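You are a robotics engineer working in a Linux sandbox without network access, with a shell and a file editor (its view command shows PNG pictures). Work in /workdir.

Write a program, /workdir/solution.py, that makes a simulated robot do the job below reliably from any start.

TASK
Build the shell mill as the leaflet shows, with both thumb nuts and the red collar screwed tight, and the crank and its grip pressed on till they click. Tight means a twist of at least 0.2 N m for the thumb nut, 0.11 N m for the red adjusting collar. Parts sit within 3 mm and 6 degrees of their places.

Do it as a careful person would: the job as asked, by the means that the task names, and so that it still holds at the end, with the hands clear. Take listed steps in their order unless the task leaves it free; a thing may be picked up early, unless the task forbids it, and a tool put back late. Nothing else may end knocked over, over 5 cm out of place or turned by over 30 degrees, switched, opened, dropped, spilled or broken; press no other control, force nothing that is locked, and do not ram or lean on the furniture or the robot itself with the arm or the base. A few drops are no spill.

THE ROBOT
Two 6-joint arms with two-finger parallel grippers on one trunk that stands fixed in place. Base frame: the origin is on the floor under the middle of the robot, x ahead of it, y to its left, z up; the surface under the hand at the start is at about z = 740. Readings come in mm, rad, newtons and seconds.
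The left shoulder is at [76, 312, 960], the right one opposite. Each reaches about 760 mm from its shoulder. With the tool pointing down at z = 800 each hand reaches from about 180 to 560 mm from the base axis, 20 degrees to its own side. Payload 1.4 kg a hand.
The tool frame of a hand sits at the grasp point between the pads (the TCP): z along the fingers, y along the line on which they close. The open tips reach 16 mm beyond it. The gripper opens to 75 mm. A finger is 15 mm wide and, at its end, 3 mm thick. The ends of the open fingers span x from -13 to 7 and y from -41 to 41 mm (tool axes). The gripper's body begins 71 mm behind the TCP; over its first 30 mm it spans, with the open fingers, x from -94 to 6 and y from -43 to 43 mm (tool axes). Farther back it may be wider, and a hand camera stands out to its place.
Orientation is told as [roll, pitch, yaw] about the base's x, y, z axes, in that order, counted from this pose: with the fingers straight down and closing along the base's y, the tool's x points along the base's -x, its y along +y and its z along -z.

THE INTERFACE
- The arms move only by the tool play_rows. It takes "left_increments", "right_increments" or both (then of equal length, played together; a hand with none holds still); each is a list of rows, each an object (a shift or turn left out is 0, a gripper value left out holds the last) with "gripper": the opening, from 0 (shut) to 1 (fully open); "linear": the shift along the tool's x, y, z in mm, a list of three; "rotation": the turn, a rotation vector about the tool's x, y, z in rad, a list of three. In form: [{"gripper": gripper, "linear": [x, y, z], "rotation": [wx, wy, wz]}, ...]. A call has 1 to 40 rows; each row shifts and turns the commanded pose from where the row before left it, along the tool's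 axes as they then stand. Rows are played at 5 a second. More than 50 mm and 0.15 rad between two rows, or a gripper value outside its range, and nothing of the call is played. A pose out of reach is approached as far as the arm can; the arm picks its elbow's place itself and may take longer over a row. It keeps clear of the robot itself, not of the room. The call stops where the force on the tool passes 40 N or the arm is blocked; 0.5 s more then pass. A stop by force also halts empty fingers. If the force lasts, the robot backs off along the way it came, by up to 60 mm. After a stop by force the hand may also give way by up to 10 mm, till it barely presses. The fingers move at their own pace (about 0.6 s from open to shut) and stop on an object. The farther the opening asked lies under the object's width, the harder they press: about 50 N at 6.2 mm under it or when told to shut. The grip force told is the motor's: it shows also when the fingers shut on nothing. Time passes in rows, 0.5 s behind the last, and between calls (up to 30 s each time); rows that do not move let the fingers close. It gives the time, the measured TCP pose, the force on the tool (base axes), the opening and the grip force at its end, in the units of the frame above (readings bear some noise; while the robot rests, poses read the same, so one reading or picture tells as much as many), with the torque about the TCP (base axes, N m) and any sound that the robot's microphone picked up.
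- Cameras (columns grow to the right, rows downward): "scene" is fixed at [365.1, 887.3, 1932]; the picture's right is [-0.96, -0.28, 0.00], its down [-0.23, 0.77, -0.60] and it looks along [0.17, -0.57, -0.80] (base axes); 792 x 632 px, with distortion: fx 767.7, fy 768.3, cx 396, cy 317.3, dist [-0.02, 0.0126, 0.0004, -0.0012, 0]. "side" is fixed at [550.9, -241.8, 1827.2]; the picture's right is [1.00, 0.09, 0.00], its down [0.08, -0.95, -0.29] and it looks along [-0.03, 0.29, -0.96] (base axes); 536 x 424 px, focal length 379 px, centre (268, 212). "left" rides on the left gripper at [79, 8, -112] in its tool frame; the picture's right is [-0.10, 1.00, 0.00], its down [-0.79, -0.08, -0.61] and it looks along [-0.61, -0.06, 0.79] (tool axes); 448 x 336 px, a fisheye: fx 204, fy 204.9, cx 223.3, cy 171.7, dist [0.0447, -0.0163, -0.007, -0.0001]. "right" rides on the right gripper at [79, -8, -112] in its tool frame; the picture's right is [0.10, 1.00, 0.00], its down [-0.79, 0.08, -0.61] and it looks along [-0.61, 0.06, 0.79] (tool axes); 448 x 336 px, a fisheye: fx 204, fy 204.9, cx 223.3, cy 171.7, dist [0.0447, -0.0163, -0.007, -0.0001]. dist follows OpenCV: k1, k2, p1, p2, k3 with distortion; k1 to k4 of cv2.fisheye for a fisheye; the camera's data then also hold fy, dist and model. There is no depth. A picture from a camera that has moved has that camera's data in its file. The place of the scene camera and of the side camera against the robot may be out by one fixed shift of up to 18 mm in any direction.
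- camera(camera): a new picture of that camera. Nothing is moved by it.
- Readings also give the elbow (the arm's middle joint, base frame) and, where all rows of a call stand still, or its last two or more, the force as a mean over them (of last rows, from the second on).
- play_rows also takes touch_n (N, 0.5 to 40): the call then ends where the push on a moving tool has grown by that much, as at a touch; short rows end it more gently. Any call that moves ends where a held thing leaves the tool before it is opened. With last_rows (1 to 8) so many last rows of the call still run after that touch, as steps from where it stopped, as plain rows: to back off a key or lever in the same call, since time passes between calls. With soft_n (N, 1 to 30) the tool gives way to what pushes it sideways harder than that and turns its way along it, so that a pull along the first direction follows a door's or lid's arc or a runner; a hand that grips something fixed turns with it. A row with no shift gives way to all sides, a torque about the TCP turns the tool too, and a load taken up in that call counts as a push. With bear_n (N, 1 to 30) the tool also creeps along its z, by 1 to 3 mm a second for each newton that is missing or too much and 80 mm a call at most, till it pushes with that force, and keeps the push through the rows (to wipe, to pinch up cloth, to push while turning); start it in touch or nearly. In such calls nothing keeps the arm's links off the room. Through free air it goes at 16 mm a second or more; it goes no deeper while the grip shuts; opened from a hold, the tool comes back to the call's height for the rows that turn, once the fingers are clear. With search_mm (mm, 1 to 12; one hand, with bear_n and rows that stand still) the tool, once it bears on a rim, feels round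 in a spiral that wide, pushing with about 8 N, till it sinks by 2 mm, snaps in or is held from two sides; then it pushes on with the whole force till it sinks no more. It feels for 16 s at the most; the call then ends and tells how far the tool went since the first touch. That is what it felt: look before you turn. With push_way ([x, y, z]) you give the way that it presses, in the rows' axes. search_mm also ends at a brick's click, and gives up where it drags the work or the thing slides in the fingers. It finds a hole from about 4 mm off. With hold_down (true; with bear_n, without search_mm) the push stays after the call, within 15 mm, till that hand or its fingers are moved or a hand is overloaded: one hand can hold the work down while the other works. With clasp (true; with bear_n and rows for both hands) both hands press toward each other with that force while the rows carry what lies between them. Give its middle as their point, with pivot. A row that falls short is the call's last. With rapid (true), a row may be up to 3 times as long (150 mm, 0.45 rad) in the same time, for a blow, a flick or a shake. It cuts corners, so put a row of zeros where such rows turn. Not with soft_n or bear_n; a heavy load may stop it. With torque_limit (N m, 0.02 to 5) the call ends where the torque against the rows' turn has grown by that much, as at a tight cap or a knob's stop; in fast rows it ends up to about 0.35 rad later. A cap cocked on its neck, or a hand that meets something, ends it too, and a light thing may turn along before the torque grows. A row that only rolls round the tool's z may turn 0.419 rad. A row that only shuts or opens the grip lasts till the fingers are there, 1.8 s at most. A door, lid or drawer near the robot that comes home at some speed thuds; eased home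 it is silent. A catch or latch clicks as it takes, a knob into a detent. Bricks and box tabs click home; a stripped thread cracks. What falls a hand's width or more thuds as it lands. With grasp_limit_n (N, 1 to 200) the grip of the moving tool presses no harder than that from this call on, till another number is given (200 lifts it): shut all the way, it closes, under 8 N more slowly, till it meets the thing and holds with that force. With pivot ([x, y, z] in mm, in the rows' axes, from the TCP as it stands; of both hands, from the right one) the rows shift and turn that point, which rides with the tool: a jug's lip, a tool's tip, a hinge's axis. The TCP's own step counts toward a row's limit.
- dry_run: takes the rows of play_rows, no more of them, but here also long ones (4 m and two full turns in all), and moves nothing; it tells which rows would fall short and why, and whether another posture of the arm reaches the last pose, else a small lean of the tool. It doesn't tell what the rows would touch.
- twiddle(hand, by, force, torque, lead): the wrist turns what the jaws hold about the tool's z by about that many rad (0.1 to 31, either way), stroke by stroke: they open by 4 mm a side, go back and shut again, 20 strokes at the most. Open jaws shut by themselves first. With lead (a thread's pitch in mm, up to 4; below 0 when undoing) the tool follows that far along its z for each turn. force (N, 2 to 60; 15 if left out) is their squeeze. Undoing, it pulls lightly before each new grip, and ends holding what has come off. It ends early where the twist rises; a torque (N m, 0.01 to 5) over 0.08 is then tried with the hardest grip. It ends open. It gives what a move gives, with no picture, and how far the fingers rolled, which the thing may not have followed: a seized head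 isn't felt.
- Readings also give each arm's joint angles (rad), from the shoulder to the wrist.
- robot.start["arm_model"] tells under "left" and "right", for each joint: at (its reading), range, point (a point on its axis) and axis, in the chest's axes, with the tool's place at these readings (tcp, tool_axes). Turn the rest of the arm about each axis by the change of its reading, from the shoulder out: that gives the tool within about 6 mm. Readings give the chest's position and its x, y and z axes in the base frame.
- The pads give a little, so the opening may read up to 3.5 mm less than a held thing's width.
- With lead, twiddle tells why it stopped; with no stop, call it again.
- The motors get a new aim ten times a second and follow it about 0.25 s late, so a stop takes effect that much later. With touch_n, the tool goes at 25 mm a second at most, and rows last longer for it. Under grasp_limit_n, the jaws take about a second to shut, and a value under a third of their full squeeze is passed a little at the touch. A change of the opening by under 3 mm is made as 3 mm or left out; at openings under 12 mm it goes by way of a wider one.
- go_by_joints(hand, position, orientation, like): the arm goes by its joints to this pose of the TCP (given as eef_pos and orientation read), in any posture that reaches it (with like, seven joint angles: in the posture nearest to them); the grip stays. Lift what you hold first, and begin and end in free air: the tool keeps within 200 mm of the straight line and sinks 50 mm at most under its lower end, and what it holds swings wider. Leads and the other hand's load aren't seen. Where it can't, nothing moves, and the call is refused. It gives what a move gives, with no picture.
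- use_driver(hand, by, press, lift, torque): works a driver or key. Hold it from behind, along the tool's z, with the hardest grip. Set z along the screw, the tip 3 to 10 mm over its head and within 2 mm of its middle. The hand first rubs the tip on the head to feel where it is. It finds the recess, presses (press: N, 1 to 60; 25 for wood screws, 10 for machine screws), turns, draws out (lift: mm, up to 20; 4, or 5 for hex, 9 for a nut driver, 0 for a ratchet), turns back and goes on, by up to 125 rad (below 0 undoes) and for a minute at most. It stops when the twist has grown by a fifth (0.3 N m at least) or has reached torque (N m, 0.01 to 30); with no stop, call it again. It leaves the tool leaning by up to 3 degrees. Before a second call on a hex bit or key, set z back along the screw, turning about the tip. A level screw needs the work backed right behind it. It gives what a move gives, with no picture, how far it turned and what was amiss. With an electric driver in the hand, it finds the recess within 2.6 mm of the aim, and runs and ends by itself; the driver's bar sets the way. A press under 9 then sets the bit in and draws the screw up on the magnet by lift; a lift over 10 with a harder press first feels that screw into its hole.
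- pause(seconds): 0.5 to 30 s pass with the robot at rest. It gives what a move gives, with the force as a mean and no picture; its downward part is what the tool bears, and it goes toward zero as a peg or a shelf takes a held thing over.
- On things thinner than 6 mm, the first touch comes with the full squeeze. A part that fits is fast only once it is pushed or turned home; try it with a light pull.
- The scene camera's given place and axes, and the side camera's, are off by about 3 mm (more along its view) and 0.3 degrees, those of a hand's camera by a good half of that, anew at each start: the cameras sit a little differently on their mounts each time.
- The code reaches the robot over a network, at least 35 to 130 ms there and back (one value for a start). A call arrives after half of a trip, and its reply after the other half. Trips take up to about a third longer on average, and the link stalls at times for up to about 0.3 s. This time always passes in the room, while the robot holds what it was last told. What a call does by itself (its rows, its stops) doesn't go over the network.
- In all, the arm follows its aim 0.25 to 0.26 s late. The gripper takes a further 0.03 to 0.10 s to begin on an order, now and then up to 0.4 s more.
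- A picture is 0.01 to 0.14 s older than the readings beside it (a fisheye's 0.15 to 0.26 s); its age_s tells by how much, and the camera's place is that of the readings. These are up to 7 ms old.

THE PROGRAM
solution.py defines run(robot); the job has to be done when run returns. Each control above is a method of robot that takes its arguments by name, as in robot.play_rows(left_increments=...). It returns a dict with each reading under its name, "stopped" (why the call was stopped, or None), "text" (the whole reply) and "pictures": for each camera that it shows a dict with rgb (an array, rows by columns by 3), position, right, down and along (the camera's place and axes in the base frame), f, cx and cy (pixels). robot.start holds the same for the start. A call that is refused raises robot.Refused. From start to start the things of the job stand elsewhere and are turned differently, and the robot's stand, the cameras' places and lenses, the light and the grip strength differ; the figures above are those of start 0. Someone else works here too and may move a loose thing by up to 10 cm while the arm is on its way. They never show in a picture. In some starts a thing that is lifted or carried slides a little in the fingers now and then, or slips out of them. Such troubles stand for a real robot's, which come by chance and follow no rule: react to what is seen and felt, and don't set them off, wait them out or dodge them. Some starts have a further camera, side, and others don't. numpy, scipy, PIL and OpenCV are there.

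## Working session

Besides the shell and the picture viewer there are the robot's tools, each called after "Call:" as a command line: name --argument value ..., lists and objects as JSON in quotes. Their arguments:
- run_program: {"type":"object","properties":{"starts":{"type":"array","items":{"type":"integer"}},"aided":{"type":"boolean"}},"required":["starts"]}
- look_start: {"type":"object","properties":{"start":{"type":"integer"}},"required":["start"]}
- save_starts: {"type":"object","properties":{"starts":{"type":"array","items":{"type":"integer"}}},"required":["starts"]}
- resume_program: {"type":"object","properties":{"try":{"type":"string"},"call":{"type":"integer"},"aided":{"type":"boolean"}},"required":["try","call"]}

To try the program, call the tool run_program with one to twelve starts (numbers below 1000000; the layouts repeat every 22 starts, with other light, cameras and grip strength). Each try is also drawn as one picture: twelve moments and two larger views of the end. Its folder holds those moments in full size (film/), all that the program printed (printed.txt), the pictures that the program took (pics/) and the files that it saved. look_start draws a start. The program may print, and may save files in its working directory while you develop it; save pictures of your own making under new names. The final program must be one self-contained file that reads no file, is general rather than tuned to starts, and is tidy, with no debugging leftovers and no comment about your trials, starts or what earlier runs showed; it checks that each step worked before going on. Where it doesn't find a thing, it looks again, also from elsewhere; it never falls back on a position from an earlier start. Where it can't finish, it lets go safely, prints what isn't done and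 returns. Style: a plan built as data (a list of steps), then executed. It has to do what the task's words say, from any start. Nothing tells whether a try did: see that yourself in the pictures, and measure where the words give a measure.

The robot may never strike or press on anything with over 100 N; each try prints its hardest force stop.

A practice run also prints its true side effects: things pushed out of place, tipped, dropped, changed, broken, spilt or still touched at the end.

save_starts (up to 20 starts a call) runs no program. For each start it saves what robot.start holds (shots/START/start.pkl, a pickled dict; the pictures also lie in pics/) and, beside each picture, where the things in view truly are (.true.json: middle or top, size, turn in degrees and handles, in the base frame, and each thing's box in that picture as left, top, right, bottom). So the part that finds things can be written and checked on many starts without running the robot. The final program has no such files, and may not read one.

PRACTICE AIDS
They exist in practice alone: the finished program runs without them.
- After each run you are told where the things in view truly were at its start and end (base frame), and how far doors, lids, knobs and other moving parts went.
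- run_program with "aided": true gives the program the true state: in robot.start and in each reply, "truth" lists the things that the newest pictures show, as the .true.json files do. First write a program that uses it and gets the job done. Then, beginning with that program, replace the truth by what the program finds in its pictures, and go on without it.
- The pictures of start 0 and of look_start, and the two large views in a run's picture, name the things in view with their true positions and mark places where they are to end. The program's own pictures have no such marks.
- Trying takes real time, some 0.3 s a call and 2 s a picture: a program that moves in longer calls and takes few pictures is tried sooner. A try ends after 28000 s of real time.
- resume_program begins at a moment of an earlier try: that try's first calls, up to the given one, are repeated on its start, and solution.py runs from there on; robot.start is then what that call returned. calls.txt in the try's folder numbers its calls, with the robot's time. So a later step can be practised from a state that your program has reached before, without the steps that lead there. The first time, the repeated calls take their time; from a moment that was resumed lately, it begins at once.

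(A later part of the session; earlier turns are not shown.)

View /workdir/v/b.png

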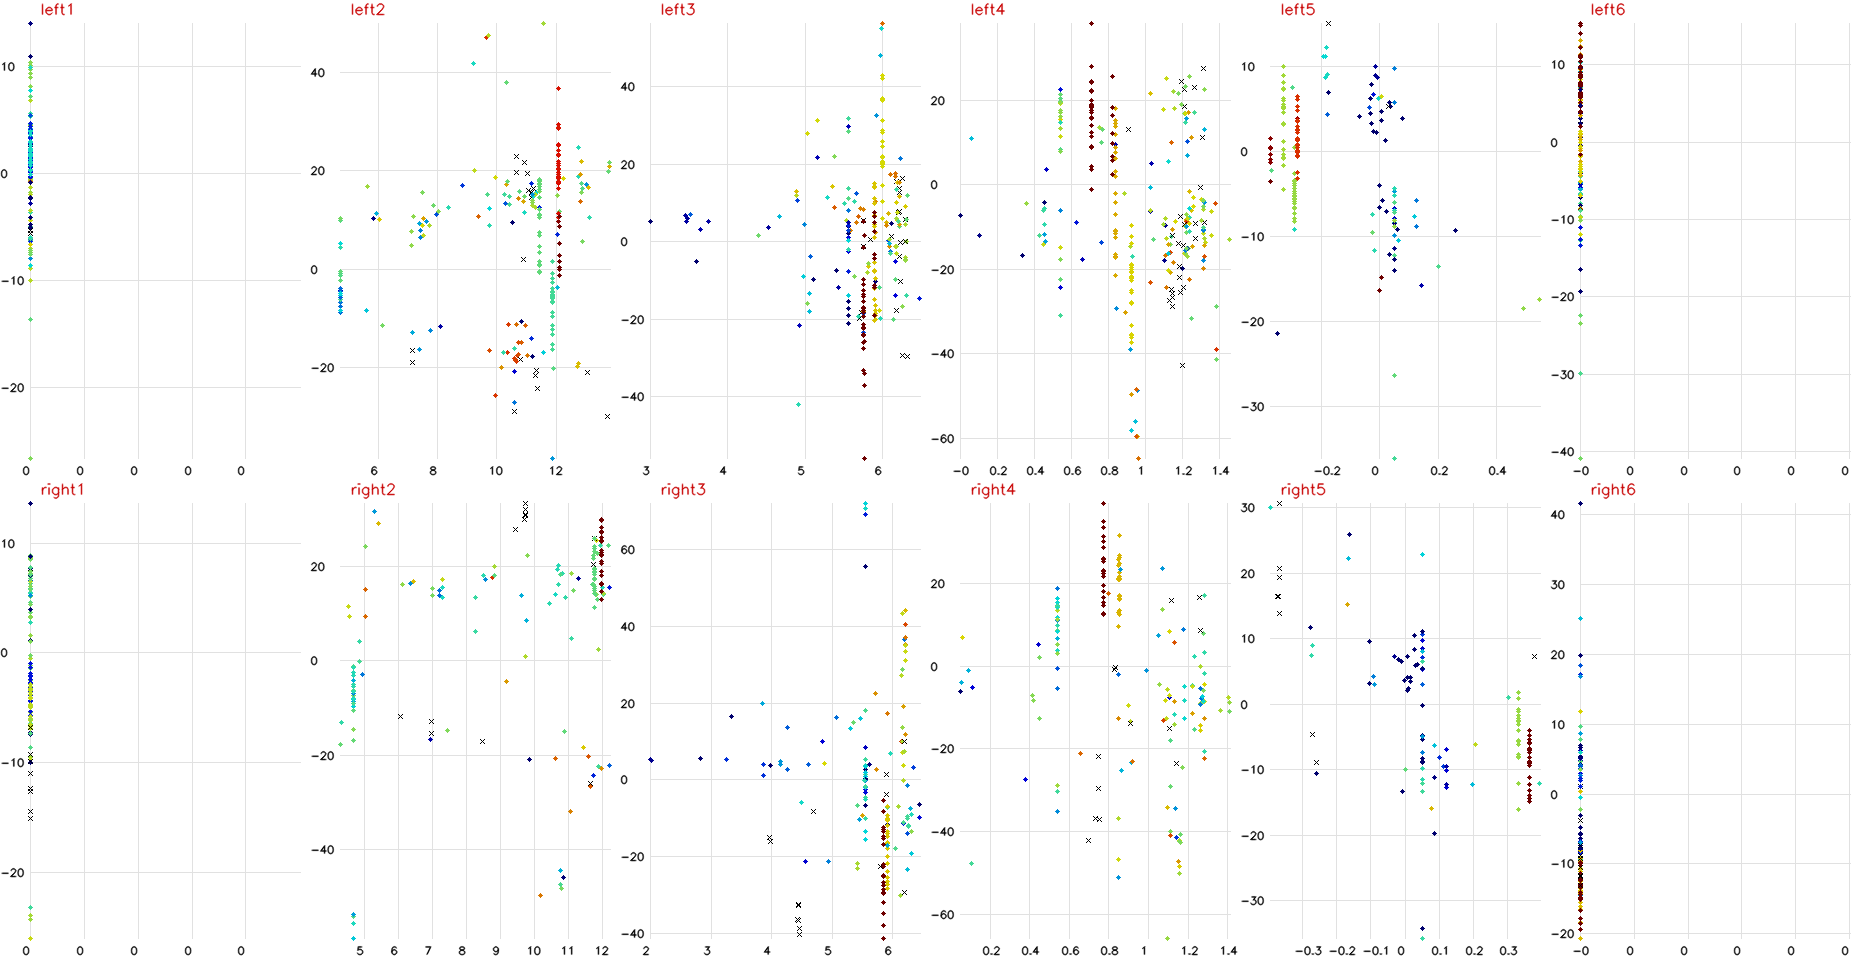

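```bash
cd /workdir && ls && wc -l src/*.py && cat mk.sh go.sh lg.sh && cat src/head.py src/kin.py src/geo.py
```

```text
dev.py
dv.py
exp1.py
exp2.py
exp3.py
f0.py
f1.py
f2.py
f3.py
f4.py
f4.sh
f5.py
f6.py
f7.py
go.sh
lg.sh
mk.sh
mont.py
off.py
old
pics
plot.py
runs
sh.py
shots
solution.py
src
start0
t1.py
t2.py
t3.py
t4.py
t5.py
tr.py
v
   151 src/arm.py
   214 src/belief.py
   114 src/cam.py
   221 src/find.py
   251 src/fit.py
   162 src/geo.py
    15 src/head.py
   289 src/job.py
   120 src/kin.py
   138 src/parts.py
   302 src/plan.py
    31 src/run.py
   250 src/sight.py
  2258 total
#!/bin/sh
# mk.sh [dev file]: build solution.py
cd /workdir; : > solution.py
for m in head kin geo parts cam belief arm sight find plan job fit run; do [ -f src/$m.py ] && cat src/$m.py >> solution.py; done
for f in "$@"; do cat $f >> solution.py; done
python3 -c "compile(open('solution.py').read(),'s','exec')"
#!/bin/sh
# go.sh exp.py [run tag]: dev build, optionally resuming from a checkpoint
cd /workdir
if [ -n "$2" ]; then d=$(ls -d runs/$2*|tail -1); echo "CK='/workdir/$d/ck_$3.pkl'" > /tmp/ck.py; python3 -c "import pickle;print('$d call',pickle.load(open('$d/ck_$3.pkl','rb'))['call'])"; else echo "CK=None" > /tmp/ck.py; fi
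./mk.sh dev.py /tmp/ck.py $1
cd /workdir; date +%T; cat $(ls -d runs/$1*|tail -1)/log.txt
"""Builds the shell mill of the leaflet with two soft arms and their hand cameras."""
import itertools
import math
import time
from dataclasses import dataclass, field
from functools import cache, cached_property

import cv2
import numpy as np
from scipy.linalg import block_diag
from scipy.optimize import linear_sum_assignment
from scipy.spatial import ConvexHull, KDTree
from scipy.spatial.distance import cdist
from scipy.spatial.transform import Rotation


# ---------------------------------------------------------------- poses and arm kinematics

UP = np.array([0.0, 0.0, 1.0])
DEGREE = math.pi / 180
DOWN_POSE = np.diag([-1.0, 1.0, -1.0])
SIDE = {"left": 1.0, "right": -1.0}
SHOULDER = {hand: np.array([60.0, 300.0 * side, 960.0]) for hand, side in SIDE.items()}
UPPER, FORE, FORE_ANGLE = 264.0, math.hypot(245.0, 60.0), math.atan2(60.0, 245.0)
WRIST, HAND, CRANKED = 74.0, 166.3, 44.0
JOINT_LOW = np.array([-2.583, -1.536, 0.035, -1.536, 0.035, -2.059])
JOINT_HIGH = np.array([3.019, 2.059, 3.054, 1.536, 3.107, 2.059])


def norm(v):
    return np.linalg.norm(v, axis=-1)


def dot(a, b):
    return (a * b).sum(-1)


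def unit(v):
    return np.asarray(v, float) / np.maximum(norm(v), 1e-12)[..., None]


def turn(vector):
    return Rotation.from_rotvec(np.array(vector, float)).as_matrix()


def turn_vector(matrix):
    return Rotation.from_matrix(matrix[..., :3, :3]).as_rotvec()


def yawed(angle):
    return turn(np.multiply.outer(angle, UP))


def pose(rotation=np.eye(3), position=(0.0, 0.0, 0.0)):
    out = np.zeros(np.broadcast_shapes(np.shape(rotation)[:-2], np.shape(position)[:-1]) + (4, 4))
    out[..., :3, :3], out[..., :3, 3], out[..., 3, 3] = rotation, position, 1.0
    return out


def shifted(place, shift):
    return pose(place[..., :3, :3], place[..., :3, 3] + shift)


def turned(place, vector, about):
    """The pose turned by a rotation vector round a point."""
    rotation = turn(vector)
    return pose(rotation, about - rotation @ about) @ place


def inverse(place):
    back = np.swapaxes(place[..., :3, :3], -1, -2)
    return pose(back, -(back @ place[..., :3, 3:])[..., 0])


def apply(place, points):
    """Points carried by a pose; with several poses, one set of points for each."""
    origin = place[:3, 3] if place.ndim == 2 else place[..., None, :3, 3]
    return np.asarray(points, float) @ np.swapaxes(place[..., :3, :3], -1, -2) + origin


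def between(start, end, count):
    """Evenly spaced poses after start, up to and with end."""
    share = np.arange(1, count + 1)[:, None] / count
    rotations = start[:3, :3] @ turn(share * turn_vector(inverse(start) @ end))
    return pose(rotations, start[:3, 3] + share * (end[:3, 3] - start[:3, 3]))


def attitude(heading, pitch):
    """Tool axes with level jaws, the fingers leaning by pitch from straight down toward heading."""
    return yawed(heading) @ turn(np.multiply.outer(pitch, [0.0, -1.0, 0.0])) @ DOWN_POSE


def swung(first, second, angle):
    """Two square axes turned in their own plane."""
    c, s = np.cos(angle)[..., None], np.sin(angle)[..., None]
    return c * first + s * second, c * second - s * first


def joints_for(hand, tool):
    """The six joint angles for tool poses; NaN where a pose lies beyond the arm's length."""
    side, x, z = SIDE[hand], tool[..., :3, 0], tool[..., :3, 2]
    wrist = tool[..., :3, 3] - CRANKED * x - HAND * z - SHOULDER[hand]
    azimuth = np.arctan2(wrist[..., 1], wrist[..., 0])
    out, across = swung(*np.eye(3)[:2], azimuth)
    dip = np.arctan2(-z[..., 2], dot(z, out))
    r, h = dot(wrist, out) - 20.0 - WRIST * np.cos(dip), wrist[..., 2] + WRIST * np.sin(dip)
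    c = (r * r + h * h - UPPER ** 2 - FORE ** 2) / (2 * UPPER * FORE)
    bend = np.arccos(np.where(abs(c) < 1, c, np.nan))
    shoulder = np.arctan2(r, h) - np.arctan2(FORE * np.sin(bend), UPPER + FORE * c)
    swing = np.arcsin(np.clip(dot(z, across), -1, 1))
    normal = swung(out, -UP, dip)[1]
    roll = np.arctan2(dot(np.cross(normal, x), z), dot(normal, x))
    return np.stack([-side * azimuth, shoulder, bend + FORE_ANGLE, dip - shoulder - bend - FORE_ANGLE + math.pi / 2,
                     math.pi / 2 + side * swing, -side * roll], -1)


def frames_for(hand, joints):
    """A point on each joint's axis, the axes, and the tool's pose."""
    side, q = SIDE[hand], np.moveaxis(joints, -1, 0)
    out, across = swung(*np.eye(3)[:2], -side * q[0])
    points = [SHOULDER[hand] + 0.0 * out, SHOULDER[hand] + 20.0 * out]
    over, ahead = UP, out
    for angle, length, rise in ((q[1], 0.0, UPPER), (q[2] - math.pi / 2, 245.0, 60.0), (q[3], WRIST, 0.0)):
        over, ahead = swung(over, ahead, angle)
        points.append(points[-1] + length * ahead + rise * over)
    ahead, sideways = swung(ahead, across, side * (q[4] - math.pi / 2))
    sideways, back = swung(sideways, over, -side * q[5])
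    axes = [0.0 * out - side * UP, across, across, across, side * over, -side * ahead]
    tool = pose(np.stack([-back, sideways, ahead], -1), points[-1] + HAND * ahead - CRANKED * back)
    return np.stack(points + points[-1:], -2), np.stack(axes, -2), tool


def tool_for(hand, joints):
    return frames_for(hand, joints)[2]


# ---------------------------------------------------------------- solids


def spaced(start, end, step):
    """Points evenly spread along a line, half a step in from its ends."""
    start, end = np.asarray(start, float), np.asarray(end, float)
    count = max(1, int(norm(end - start) / step + 0.513))
    return start + (end - start) * ((np.arange(count) + 0.5) / count)[:, None]


def circle(radius, step):
    """Unit spokes of a circle in the plane z = 0, about a step apart at this radius."""
    count = max(8, int(2 * math.pi * radius / step))
    angle = 2 * math.pi * np.arange(count) / count
    return np.column_stack([np.cos(angle), np.sin(angle), np.zeros(count)])


class Lathe:
    """A solid of revolution; its outline of (radius, height) runs counter-clockwise."""

    def __init__(self, paint, outline, at=(0.0, 0.0, 0.0), rotation=np.eye(3)):
        self.paint, self.frame = paint, pose(rotation, at)
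        self.start = np.array(outline, float)
        self.run = np.roll(self.start, -1, 0) - self.start

    def distance(self, points):
        local = apply(inverse(self.frame), points)
        gap = np.stack([np.hypot(local[:, 0], local[:, 1]), local[:, 2]], -1)[:, None] - self.start
        along = np.clip((gap * self.run).sum(-1) / (self.run ** 2).sum(-1), 0, 1)
        nearest = norm(gap - along[..., None] * self.run).min(1)
        rise = np.where(self.run[:, 1] == 0, 1e-9, self.run[:, 1])
        crossed = ((gap[..., 1] < 0) != (gap[..., 1] < rise)) & (gap[..., 0] < gap[..., 1] / rise * self.run[:, 0])
        return np.where(crossed.sum(1) % 2 == 1, -nearest, nearest)

    def creases(self, step):
        for (r, z), before, after in zip(self.start, np.roll(self.run, 1, 0), self.run):
            if r > 0:
                spokes = circle(r, step)
                faces = [(spokes * unit(run)[1] - UP * unit(run)[0]) @ self.frame[:3, :3].T for run in (before, after)]
                yield apply(self.frame, spokes * r + UP * z), np.cross(UP, spokes) @ self.frame[:3, :3].T, *faces

    def skin(self, step):
        rings = np.vstack([np.linspace(a, a + run, math.ceil(norm(run) / step), endpoint=False)
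                           for a, run in zip(self.start, self.run)])
        return np.vstack([apply(self.frame, circle(r, step) * r + UP * z) for r, z in rings if r > 0])


class Hull:
    """A convex solid given by its corners."""

    def __init__(self, paint, corners):
        self.paint, self.corners = paint, np.array(corners, float)
        planes = ConvexHull(self.corners).equations
        self.planes = planes[np.unique(planes.round(5), axis=0, return_index=True)[1]]

    def distance(self, points):
        return (points @ self.planes[:, :3].T + self.planes[:, 3]).max(-1)

    def creases(self, step):
        touch = abs(self.corners @ self.planes[:, :3].T + self.planes[:, 3]) < 1e-5
        for i, j in zip(*np.triu_indices(len(self.corners), 1)):
            faces = self.planes[touch[i] & touch[j], :3]
            if len(faces) == 2:
                points = spaced(self.corners[i], self.corners[j], step)
                yield points, *(np.tile(v, (len(points), 1)) for v in (unit(self.corners[j] - self.corners[i]), *faces))

    def skin(self, step):
        points = [self.corners] + [crease[0] for crease in self.creases(step)]
        for plane in self.planes:
            basis = np.linalg.svd(plane[None, :3])[2][1:]
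            flat = self.corners @ basis.T
            lines = [np.arange(low + step, high, 1.6 * step) for low, high in zip(flat.min(0), flat.max(0))]
            grid = np.array(list(itertools.product(*lines))).reshape(-1, 2) @ basis - plane[:3] * plane[3]
            points.append(grid[self.distance(grid) < 1e-6])
        return np.vstack(points)


def block(paint, xs, ys, zs, yaw=0.0):
    return Hull(paint, np.array([(x, y, z) for x in xs for y in ys for z in zs], float) @ yawed(yaw).T)


class Shape:
    """A rigid thing made of lathes and hulls."""

    def __init__(self, solids, step=1.5):
        self.solids, self.step = solids, step
        self.skin = np.vstack([solid.skin(3.4 * step) for solid in solids])
        self.middle = (self.skin.min(0) + self.skin.max(0)) / 2
        self.radius = norm(self.skin - self.middle).max()
        self.hulls = [(i, s) for i, s in enumerate(solids) if isinstance(s, Hull)]
        self.bands = np.array([[*s.frame[:3, 3], *s.frame[:3, 2], *a, *run, i] for i, s in enumerate(solids)
                               if isinstance(s, Lathe) for a, run in zip(s.start, s.run)
                               if a[0] > 0 or run[0] > 0]).reshape(-1, 11)
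        points, ways, first, second = (np.vstack(c) for c in zip(*(c for s in solids for c in s.creases(step))))
        aside = unit(np.cross(ways, first + second))
        out = np.cross(aside, ways)
        bare = np.min([self.distance(points + 0.1 * out + sign * 0.3 * aside) for sign in (-1, 1)], 0) > 0
        self.creases = points[bare], ways[bare], first[bare], second[bare]

    def distance(self, points):
        return np.min([solid.distance(points) for solid in self.solids], 0)

    def cast(self, eye, rays):
        """How far unit rays from the eye go till they meet the shape, and which solid they meet."""
        depth, solid = np.full(len(rays), np.inf), np.zeros(len(rays), int)
        to_middle = self.middle - eye
        near = np.flatnonzero(to_middle @ to_middle - np.maximum(rays @ to_middle, 0) ** 2 < self.radius ** 2)
        if not len(near):
            return depth, solid
        rays, hits, owners = rays[near], [], []
        with np.errstate(all="ignore"):
            if len(self.bands):
                gap, axis = eye - self.bands[:, :3], self.bands[:, 3:6]
                r0, z0, dr, dz, owner = self.bands[:, 6:].T
                height, climb = (gap * axis).sum(1), rays @ axis.T
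                qa, qb, qc = 1 - climb ** 2, rays @ gap.T - height * climb, (gap ** 2).sum(1) - height ** 2
                u, v = r0 * dz + dr * (height - z0), dr * climb
                a, b, c = dz * dz * qa - v * v, dz * dz * qb - u * v, dz * dz * qc - u * u
                root = np.where(dz == 0, 0.0, np.sqrt(b * b - a * c))
                t = (-b - np.sign(dz) * root) / a
                r, z = np.sqrt((qa * t + 2 * qb) * t + qc) - r0, height + t * climb - z0
                along = (r * dr + z * dz) / (dr * dr + dz * dz)
                hits.append(np.where((t > 0) & (along >= 0) & (along <= 1) & (abs(r * dz - z * dr) < 0.05), t, np.inf))
                owners += list(owner)
            for index, hull in self.hulls:
                slope = hull.planes[:, :3] @ rays.T
                t = -(hull.planes[:, :3] @ eye + hull.planes[:, 3])[:, None] / slope
                enter, leave = np.where(slope < 0, t, 0.0).max(0), np.where(slope >= 0, t, np.inf).min(0)
                hits.append(np.where((enter < leave) & (enter > 0), enter, np.inf)[:, None])
                owners.append(index)
        hits = np.hstack(hits)
        depth[near], solid[near] = hits.min(1), np.array(owners, int)[hits.argmin(1)]
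        return depth, solid

    def edges(self, eye, spacing):
        """Points and directions of the creases and outlines that the eye sees."""
        points, ways, first, second = self.creases
        front = [((eye - points) * face).sum(1) > 0 for face in (first, second)]
        shown = (front[0] != front[1]) | (front[0] & ((first * second).sum(1) < 0.6))
        points, ways = [points[shown]], [ways[shown]]
        origin, axis, (r0, z0, dr, dz) = self.bands[:, :3], self.bands[:, 3:6], self.bands[:, 6:10].T
        height = ((eye - origin) * axis).sum(1)
        toward = eye - origin - height[:, None] * axis
        away = norm(toward) + 1e-9
        cosine = (r0 * dz + dr * (height - z0)) / (dz * away + 1e-12)
        counts = np.where(abs(cosine) < 1, np.hypot(dr, dz) / self.step + 0.513, 0).astype(int)
        band = np.repeat(np.arange(len(counts)), counts)
        along = ((np.arange(len(band)) - (np.cumsum(counts) - counts)[band] + 0.5) / counts[band])[:, None]
        toward, axis, cosine = (toward / away[:, None])[band], axis[band], cosine[band, None]
        for sign in (-1, 1):
            spoke = toward * cosine + sign * np.cross(axis, toward) * np.sqrt(1 - cosine ** 2)
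            run = spoke * dr[band, None] + axis * dz[band, None]
            points.append(origin[band] + spoke * r0[band, None] + axis * z0[band, None] + along * run)
            ways.append(unit(run))
        points, ways = np.vstack(points), np.vstack(ways)
        pick = np.arange(0, len(points) - 0.5, max(1.0, spacing / self.step)).astype(int)
        points, ways = points[pick], ways[pick]
        reach = norm(points - eye)
        seen = self.cast(eye, (points - eye) / reach[:, None])[0] > reach - 0.4
        return points[seen], ways[seen]
```

```bash
cd /workdir && cat src/arm.py src/fit.py src/run.py
```

```text
# ---------------------------------------------------------------- driving an arm

FULL_GAP, FULL_SQUEEZE = 75.0, 200
PADS = (0.0, 0.0, 9.0)
STIFFNESS = np.array([80.0, 80.0, 80.0, 10.0, 10.0, 10.0])
# How far a joint stays behind its aim: expected values and spreads (rad, rad per N m, kg).
LAGS = {
    "friction": ([0.003, 0.005, 0.005, 0.008, 0.008, 0.006], [0.0015, 0.003, 0.003, 0.004, 0.004, 0.003]),
    "loaded friction": ([0, 0.0013, 0.0013, 0.005, 0.005, 0], [0, 0.0004, 0.0004, 0.002, 0.002, 0]),
    "droop": ([0] * 6, [0.001, 0.002, 0.002, 0.004, 0.003, 0.003]),
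    "loaded droop": ([0] * 6, 0.04 / STIFFNESS),
    "load": ([0], [0]),
}


class Setback(Exception):
    """A step went otherwise than planned."""


def read_pose(reply, hand):
    return pose(Rotation.from_euler("xyz", reply[hand + "_orientation"]).as_matrix() @ DOWN_POSE,
                reply[hand + "_eef_pos"])


class Lag:
    """Learns how far each soft joint stays behind its aim."""

    def __init__(self):
        self.values, doubt = (np.concatenate(column).astype(float) for column in zip(*LAGS.values()))
        self.belief = Belief()
        self.slot = self.belief.enrol(self, doubt)

    def nudge(self, change):
        self.values += change

    @staticmethod
    def terms(hand, joints, ways):
        """What the values are multiplied by, for each row and joint."""
        torques = gravity_torques(hand, joints, 0.0)
        own = [factor[..., None] * np.eye(6) for factor in (ways, ways * abs(torques), np.ones_like(ways), torques)]
        return np.concatenate([*own, ((torques - gravity_torques(hand, joints, 1.0)) / STIFFNESS)[..., None]], -1)

    def learn(self, terms, short, doubt, distance):
        self.belief.loosen(slice(12, 18), np.array(LAGS["droop"][1]) * 0.3 * math.sqrt(min(distance, 1.0)))
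        self.belief.measure(terms, np.clip(short, -0.02, 0.02), doubt)

    def take_load(self, mass):
        self.values[-1] = mass
        self.belief.loosen(slice(24, 25), np.array([0.3 * mass]), keep=0.0)


class Arm(ArmModel):
    """Moves the true hand by aiming each soft joint past its friction and its load."""

    def __init__(self, robot, belief, name):
        self.robot, self.reply, self.aim = robot, robot.start, read_pose(robot.start, name)
        self.lens = View(name, robot.start["pictures"][name])
        super().__init__(belief, name, self.aim, inverse(self.aim) @ self.lens.told)
        self.home = joints_for(name, pose(attitude(0.25 * SIDE[name], 0.35), (310, 430 * SIDE[name], 1020)))
        self.fingers = [Body(belief, "finger", FINGER) for _ in range(2)]
        self.lag, self.clicks = Lag(), 0
        self.note_gap()

    def note_gap(self):
        self.gap = self.reply[self.name + "_finger_gap"]
        for finger, side in zip(self.fingers, (-1, 1)):
            finger.holder, finger.local = self, pose(np.diag([1, side, 1]), [0, side * self.gap / 2, 0])

    def hand_at(self, tool):
        """The shapes of the hand, each with its pose."""
        return [(finger.shape, tool @ finger.local) for finger in self.fingers] + [(PALM.shape, tool)]

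    def rows_through(self, aims, rapid):
        rows = []
        for aim in aims:
            step = inverse(self.aim) @ aim
            size = max(norm(step[:3, 3]) / 49, norm(turn_vector(step)) / 0.148) / (3 if rapid else 1)
            for goal in between(self.aim, aim, 1 + int(size)):
                step = inverse(self.aim) @ goal
                linear, rotation = step[:3, 3].round(1), turn_vector(step).round(4)
                self.aim = self.aim @ pose(turn(rotation), linear)
                rows.append({"linear": linear.tolist(), "rotation": rotation.tolist()})
        return rows

    def play(self, rows, path=(), gap=None, **options):
        """Sets the jaws' gap if one is given, then plays rows and takes in the readings."""
        if gap is not None:
            rows = [{"gripper": float(np.clip(gap / FULL_GAP, 0, 1))}] + rows
        for first in range(0, len(rows), 40):
            self.reply = self.robot.play_rows(**{self.name + "_increments": rows[first:first + 40]}, **options)
            self.clicks += "click" in self.reply["text"]
            if self.reply["stopped"]:
                self.aim, path = read_pose(self.reply, self.name), ()
                break
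        self.note_gap()
        self.moved(np.vstack([*path, self.motors_at(read_pose(self.reply, self.name))]))
        if self.reply["stopped"]:
            raise Setback(f"the {self.name} arm was stopped: {self.reply['stopped']}")

    def motors_at(self, reading):
        coarse = np.delete(self.reply[self.name + "_joint angles"], 2)
        fine = joints_for(self.name, reading)
        return fine if np.all(abs(fine - coarse) < 0.2) else coarse

    def follow(self, joints, efforts=None, free=True, **options):
        """Goes through joint angles, one a row; free tells that nothing touches.

        efforts are the twist (N m) and the force (N) that the hand is to exert in each row."""
        if np.isnan(joints).any():
            raise Setback(f"the {self.name} hand can't reach that far")
        slack = self.slack_along(joints - self.joints + self.motors)
        motors = joints - self.bend(joints - self.error["offset"], slack)
        runs = [np.zeros(6)]
        for step in np.diff(np.vstack([self.motors, motors]), axis=0):
            runs.append(np.where(runs[-1] * step < 0, np.clip(runs[-1], -0.002, 0.002), runs[-1]) + step)
        terms = Lag.terms(self.name, joints, np.clip(np.array(runs[1:]) / 0.002, -1, 1))
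        points, axes, tool = self.frames(joints[-1])
        aims, levers, start = motors + terms @ self.lag.values, spin(axes, points, apply(tool, PADS)), self.motors
        if efforts is not None:
            aims = np.clip(aims + efforts * np.repeat([1, 1e-3], 3) @ levers / STIFFNESS, JOINT_LOW, JOINT_HIGH)
        self.play(self.rows_through(tool_for(self.name, aims), options.get("rapid")), motors[:-1], **options)
        if free and efforts is None:
            tremor = 0.0006 + 0.4 * norm(np.linalg.pinv(levers)[:, 3:])
            TRACE.append((self.name, self.held and self.held.name, terms[-1], aims[-1] - self.motors, motors[-1] - self.motors, runs[-1], tremor, levers, len(joints), motors[-1] - np.vstack([start, motors])[-2]))  #DEV
            self.lag.learn(terms[-1], motors[-1] - self.motors, tremor + 0.02 * (abs(runs[-1]) < 2 * tremor),
                           norm(start - self.motors))

    def arrive(self, joints, **options):
        """Goes through joint angles and slows down before the last."""
        before = joints[-2] if len(joints) > 1 else self.joints
        if abs(joints[-1] - before).max() > 0.025:
            joints = np.vstack([joints[:-1], before + np.outer([0.6, 0.9, 1.0], joints[-1] - before)])
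        self.follow(joints, **options)

    def glide(self, goal, pace=8.0, **options):
        """Moves the hand along a straight line, pace millimetres a row."""
        step = inverse(self.tool) @ goal
        count = 1 + int(max(norm(step[:3, 3]), 150 * norm(turn_vector(step))) / pace)
        self.arrive(self.joints_at(between(self.tool, goal, count)), **options)

    def exert(self, tool, shares, twist=(0.0, 0.0, 0.0), force=(0.0, 0.0, 0.0)):
        """Keeps to a pose and exerts in each row a share of a twist and a force."""
        self.follow(np.tile(self.joints_at(tool), (len(shares), 1)), np.outer(shares, [*twist, *force]))

    def hold(self, body):
        self.held = body
        self.lag.take_load(self.load)

    def set_gap(self, gap, **options):
        self.play([], gap=gap, **options)


# ---------------------------------------------------------------- fitting parts to the mill

STAGE = 15.0
HEADINGS = np.arange(120, -121, -5) * DEGREE


@dataclass
class Gate:
    """A narrow place on a part's way: where its origin is then, in the frame of a guide, and how far off it may be."""
    guide: str
    point: tuple
    leeway: float = 1.1


@dataclass
class Step:
    """A step of the leaflet: the skill that does it, the part and its seat in the mill's frame.

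    slack is how far the part may slide home by itself, twist what makes it tight (N m), and lead its thread's pitch."""
    skill: str
    part: str
    seat: tuple
    gates: tuple = ()
    slack: float = 0.0
    twist: float = 0.0
    lead: float = 0.0


class Fitter(Bench):
    """Fits parts to the mill with one hand while the other hand's camera watches from the side."""

    def seat_of(self, step):
        return self.mill.pose @ pose(position=step.seat)

    def gate_pose(self, gate, seat):
        return pose(seat[:3, :3], apply({"base": self.mill, **self.parts}[gate.guide].pose, gate.point))

    def post_watcher(self, arm, places):
        """Brings the other hand's camera to where it shows the held part in all these poses, from the side."""
        body, watcher = arm.held, self.other(arm)
        if watcher.gap > 5:
            watcher.set_gap(0.0)
        ahead = unit((body.middle - arm.camera[:3, 3]) * [1, 1, 0])
        points = apply(places, body.shape.skin[::1 + len(body.shape.skin) // 10]).reshape(-1, 3)
        space = Space(self, watcher, other_joints=[arm.joints, *arm.joints_at(places @ inverse(body.local))])
        self.travel(watcher, space.viewpoints(points, lambda offsets: norm(offsets) / 90 + 3 * (
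            unit(offsets * [1, 1, 0]) @ ahead) ** 2 + 2 * abs(unit(offsets)[:, 2] - 0.45))[:6])

    def observe(self, arm, guide=None):
        """Finds the held part with both cameras, and a guide that can lean or swing."""
        views = [self.look(name) for name in self.arms]
        if arm.held:
            self.track(arm, views)
        if guide in self.parts:
            body = self.parts[guide]
            if guide == "spindle":
                body.put(self.mill.pose @ pose(position=SPINDLE_SEAT), tilt=1.5, level=0.4, height=0.3)
            body.doubt(level=0.3, yaw=4.0)
            support = self.lock(views, [body])[body]
            print(f"  guide {support:.2f}", apply(inverse(self.mill.pose) @ body.pose, (0, 0, 146 * (guide == "spindle"))))  #DEV
        return views

    def advance(self, arm, place, back, pace):
        """Moves the held part to a pose in short stages, till it is there or sticks; gives by how much it misses."""
        body = arm.held
        length = (body.pose - place)[:3, 3] @ back
        for left in np.linspace(length, 0, 2 + int(abs(length) / STAGE))[1:]:
            self.steer(arm, shifted(place, back * left), pace=pace, free=False)
            if (body.pose - place)[:3, 3] @ back > left + 4:
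                break
        return (body.pose - place)[:3, 3]

    def ease_in(self, arm, place, back, pace, forces):
        """Advances the held part; where it sticks, pushes it on and toward its line. Tells if it got there."""
        body = arm.held
        for force in (*forces, None):
            miss = self.advance(arm, place, back, pace)
            print("  sink", miss, turn_vector(body.pose @ inverse(place)) / DEGREE)  #DEV
            if miss @ back < 3.5 or force is None:
                return miss @ back < 3.5
            aside = miss - back * (miss @ back)
            arm.exert(shifted(place, back * (miss @ back - 2)) @ inverse(body.local), [0.4, 0.8, 1, 1, 0.6, 0.3],
                      force=-force * (back + 0.4 * aside / max(norm(aside), 1.5)))
            print("  bore", (body.pose - place)[:3, 3])  #DEV

    def pass_gate(self, arm, gate, seat, back):
        """Lines the held part up before a gate, always coming from farther back, and moves it through."""
        body = arm.held
        for leeway in gate.leeway + np.linspace(0, 1.2, 8):
            if (body.pose - self.gate_pose(gate, seat))[:3, 3] @ back < 10:
                self.steer(arm, shifted(self.gate_pose(gate, seat), back * 16), free=False)
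            self.steer(arm, shifted(self.gate_pose(gate, seat), back * 5), pace=3.0)
            self.observe(arm, gate.guide)
            place = self.gate_pose(gate, seat)
            miss = (body.pose - place)[:3, 3]
            print("  gate miss", miss, turn_vector(body.pose @ inverse(seat)) / DEGREE)  #DEV
            beyond = shifted(place, -back * min(8.0, (place - seat)[:3, 3] @ back))
            if norm(np.cross(miss, back)) < leeway and self.ease_in(arm, beyond, back, 2.0, [2.5] * (gate.guide != "spindle")):
                return
        raise Setback(f"the {body.name} doesn't go on")

    def bring(self, step, goal, keep_clear=()):
        """Fetches a step's part and takes it through the gates to a stop; gives the move that did it."""
        body, back = self.parts[step.part], unit(goal.way)
        move = self.fetch(body, [goal], keep_clear)
        arm, entry = move.arm, shifted(move.place, goal.way)
        first = self.gate_pose(step.gates[0], move.place)
        self.carry(arm, shifted(entry, UP * 25 * (1 - back[2])))
        self.post_watcher(arm, np.array([shifted(first, 8 * back), first, shifted(move.place, back * move.short)]))
        self.observe(arm, step.gates[0].guide)
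        try:
            for gate in step.gates:
                self.pass_gate(arm, gate, move.place, back)
            self.ease_in(arm, shifted(move.place, back * move.short), back, 5.0, (2.5, 2.5, 4.0))
            print("  lowered", (inverse(self.mill.pose) @ body.pose)[:3, 3], "short", move.short)  #DEV
            if (body.pose - move.place)[:3, 3] @ back > move.short + 6:
                raise Setback(f"the {body.name} sticks short of its place")
        except Setback:
            self.advance(arm, entry, -back, 6.0)
            raise
        return move

    def way_down(self, step):
        """The stop at a step's seat, with a way that begins above all that stands under the part."""
        body, seat = self.parts[step.part], self.seat_of(step)
        others = np.vstack([apply(inverse(seat) @ thing.pose, thing.shape.skin) for thing in self.things if thing is not body])
        under = (KDTree(body.shape.skin[:, :2]).query(others[:, :2], distance_upper_bound=8)[0] < 8) | (norm(others[:, :2]) < 8)
        height = max((self.gate_pose(step.gates[0], seat) - seat)[2, 3] + 20, others[under, 2].max() + 14)
        return Stop(seat, UP * height, step.slack)

    def sits(self, body, seat, views):
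        """Tells whether the views show a part on its seat; if so, it counts as fitted."""
        body.put(seat, level=1.0, height=3.0, yaw=4.0, tilt=1.5)
        body.score = self.lock(views, [body])[body]
        off = inverse(seat) @ body.pose
        print("  seated", (inverse(self.mill.pose) @ body.pose)[:3, 3], turn_vector(off) / DEGREE, round(body.score, 2))  #DEV
        body.fitted = body.score > SUPPORTED and norm(off[:3, 3]) < 3 and lean_of(off) < 5
        return body.fitted

    def leave(self, arm, seat):
        """Lets go of a fitted part and checks that it sits right."""
        body = arm.held
        self.let_go(arm, 5 * UP - 25 * arm.tool[:3, 2])
        if not self.sits(body, seat, self.observe(arm)):
            raise Setback(f"the {body.name} doesn't sit in its place")
        self.park(self.other(arm))

    def lower(self, step):
        move = self.bring(step, self.way_down(step))
        self.leave(move.arm, move.place)

    def press(self, step):
        """Sets a part on its pin and pushes ever harder till it clicks."""
        goal = self.way_down(step)
        move = self.bring(step, Stop(shifted(goal.place, UP * step.slack), goal.way - UP * step.slack))
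        arm, seat = move.arm, shifted(move.place, -UP * step.slack)
        arm.clicks = 0
        for force in (8, 13, 18, 23, 27, 30):
            ramp = np.linspace(0, 1, 2 + force // 4)[1:]
            tool = shifted(seat, UP * (arm.held.pose - seat)[2, 3]) @ inverse(arm.held.local)
            arm.exert(tool, [*ramp, 1, 1], force=-force * UP)
            print("  press", force, (arm.held.pose - seat)[:3, 3], turn_vector(arm.held.pose @ inverse(seat)) / DEGREE, arm.reply[arm.name + "_wrist_force"], arm.motors)  #DEV
            arm.exert(tool, 1 - ramp, force=-force * UP)
            print("  eased", (arm.held.pose - seat)[:3, 3])  #DEV
            if arm.clicks:
                break
        else:
            raise Setback(f"the {step.part} doesn't click home")
        self.observe(arm)
        self.steer(arm, seat, pace=2.0, free=False)
        self.leave(arm, seat)

    def slide(self, step):
        """Sets the drawer into its opening, then takes it by the knob and slides it home."""
        body, seat, back = self.parts[step.part], self.seat_of(step), -self.mill.pose[:3, 0]
        rest = shifted(seat, back * step.slack)
        goal = Stop(shifted(rest, UP * 4), back * ((self.gate_pose(step.gates[0], seat) - rest)[:3, 3] @ back + 18))
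        if not body.known or norm(np.cross((body.pose - seat)[:3, 3], back)) > 5:
            swept = self.clear_way(body, shifted(goal.place, np.outer([0, 0.5, 1], goal.way)))
            arm = self.bring(step, goal, [swept]).arm
            self.steer(arm, shifted(rest, -UP), pace=2.0, free=False)
            self.let_go(arm, UP * 35)
            body.put(rest, level=2.0, yaw=2.0, tilt=0.3, height=0.3)
            self.park(self.other(arm))
        self.confirm(body)
        move = Router(self, body).first_move(Stop(body.pose, UP * 35), [Stop(seat, back * step.slack)], list)
        self.reach_for(move.arm, body, move.grasp, move.bite.width)
        self.grip(move.arm, body, move.grasp, move.bite)
        move.arm.lag.take_load(0.0)
        self.ease_in(move.arm, shifted(seat, -4 * back), back, 5.0, (2.5, 4.0))
        self.steer(move.arm, shifted(body.pose, -back), free=False)
        self.leave(move.arm, seat)

    def longest_stroke(self, body, bite, seat):
        """The arm that can turn an upright part farthest in one stroke, its pitch, and its first and last heading."""
        strokes = []
        for arm in self.arms.values():
            space = Space(self, arm, [body], [self.other(arm).home])
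            for pitch in np.radians([35, 40, 45, 50, 55]):
                tools = seat @ bite.tools(HEADINGS, np.full_like(HEADINGS, pitch))
                fits = np.max([strain(arm, arm.joints_at(shifted(tools, UP * height))) for height in (0, 10)], 0) < 1
                if fits.any():
                    fits[fits] = space.room(arm.joints_at(tools[fits]), bite.width + SPARE_GAP) > 3
                for first, end in np.flatnonzero(np.diff(fits, prepend=False, append=False)).reshape(-1, 2):
                    strokes.append((arm, pitch, HEADINGS[first] - 0.1, HEADINGS[end - 1] + 0.1))
        if not strokes:
            raise Setback(f"no hand can turn the {body.name}")
        return max(strokes, key=lambda stroke: stroke[2] - stroke[3] - stroke[1])

    def screw(self, step):
        """Runs a part down its thread in a grip that slips before the thread suffers, then tightens it in a firm one."""
        body, seat = self.parts[step.part], self.seat_of(step)
        bite = Bite(body.kind.bites[0].point + 2.2 * UP, body.kind.bites[0].width)
        arm, pitch, first, last = self.longest_stroke(body, bite, seat)
        middle = (first + last) / 2
        print("  stroke", arm.name, pitch / DEGREE, first / DEGREE, last / DEGREE)  #DEV

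        def sweep(start, end, **options):
            headings = start + (end - start) * np.sin(np.linspace(0, math.pi / 2, 3 + int(abs(end - start) / RATE[0]))[1:]) ** 2
            arm.follow(arm.joints_at(body.pose @ bite.tools(headings, np.full_like(headings, pitch))), rapid=True, **options)

        def twist():
            return arm.reply[arm.name + "_wrist_torque"][2]

        body.put(shifted(seat, UP * (body.pose - seat)[2, 3]), level=0.3, height=0.5)
        self.reach_for(arm, body, bite.tools(middle, pitch), bite.width)
        sweep(middle, first)
        sink = step.lead * (first - last) / (2 * math.pi)
        for count in range(6 + int(1.5 * (body.pose - seat)[2, 3] / sink)):
            sweep(first, last, free=False, gap=0.0, grasp_limit_n=10)
            stiff = twist() > 0.22
            print("  turn", count, twist(), arm.gap, (arm.tool - body.pose @ bite.tools(last, pitch))[:3, 3], arm.reply["t"])  #DEV
            sweep(last, first, gap=bite.width + SPARE_GAP)
            if stiff or count % 3 == 2:
                body.doubt(height=1.0)
                self.lock([self.look(arm.name)], [body])
                print("  height", (body.pose - seat)[2, 3])  #DEV
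                if stiff and (body.pose - seat)[2, 3] < 1.8:
                    break
        sweep(first, middle)
        arm.set_gap(0.0, grasp_limit_n=FULL_SQUEEZE)
        for want in TWISTS[0]:  #DEV
            before = arm.tool  #DEV
            arm.exert(before, [1, 1, 1], twist=-UP * want)  #DEV
            print("  tighten", want, arm.reply[arm.name + "_wrist_torque"], turn_vector(arm.tool @ inverse(before)) / DEGREE, (arm.tool - before)[:3, 3], arm.gap)  #DEV
        arm.exert(arm.tool, [0, 0])
        arm.glide(shifted(arm.tool, 5 * UP - 25 * arm.tool[:3, 2]), gap=bite.width + SPARE_GAP)
        if not self.sits(body, seat, [self.look(arm.name)]):
            raise Setback(f"the {body.name} isn't screwed down")


# ---------------------------------------------------------------- the plan

SPINDLE_SEAT = (0, 0, 61.3)
ON_SPINDLE = Gate("spindle", (0, 0, 146))
ON_STUDS = Gate("base", (0, 0, STUD_TOP))

PLAN = [
    Step("slide", "drawer", (-18.5, 0, 7), [Gate("base", (-108.5, 0, 11), 1.6)], slack=55),
    Step("lower", "foot", (0, 0, 58), [Gate("base", (0, 0, 68))], slack=6),
    Step("lower", "spindle", SPINDLE_SEAT, [Gate("foot", (0, 0, 20), 1.5)], slack=3),
    Step("lower", "sweeper", (0, 0, 82), [ON_SPINDLE], slack=50),
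    Step("lower", "cone", (0, 0, 94), [ON_SPINDLE], slack=50),
    Step("lower", "worm", (0, 0, 118), [ON_SPINDLE], slack=50),
    Step("lower", "housing", (0, 0, 68), [ON_STUDS], slack=50),
    Step("lower", "ring", (0, 0, 94), [Gate("housing", (0, 0, 32), 1.5)], slack=10),
    Step("lower", "hopper", (0, 0, 120), [Gate("base", (0, 0, STUD_TOP - 29))], slack=10),
    Step("lower", "guard", (0, 0, 143.5), [ON_SPINDLE], slack=30),
    Step("lower", "bridge", (0, 0, 160), [Gate("spindle", (0, 0, 146), 3.0), ON_STUDS], slack=10),
    Step("lower", "top", (0, 0, 166), [ON_SPINDLE, Gate("bridge", (0, 0, 20))], slack=6),
    Step("lower", "left nut", (0, STUD_Y, 178), [Gate("base", (0, STUD_Y, STUD_TOP))]),
    Step("screw", "left nut", (0, STUD_Y, 170), twist=0.2, lead=1.25),
    Step("lower", "right nut", (0, -STUD_Y, 178), [Gate("base", (0, -STUD_Y, STUD_TOP))]),
    Step("screw", "right nut", (0, -STUD_Y, 170), twist=0.2, lead=1.25),
    Step("lower", "collar", (0, 0, 176.5), [Gate("bridge", (0, 0, 29))]),
    Step("screw", "collar", (0, 0, 172), twist=0.11, lead=1.75),
    Step("press", "crank", (0, 0, 195), [Gate("collar", (0, 0, 35))], slack=7),
    Step("lower", "brush", (*CUP, 7), [Gate("base", (*CUP, 29))], slack=6),
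    Step("press", "grip", (0, -73.5, 201), [Gate("crank", (0, -73.5, 22))], slack=9),
]
```

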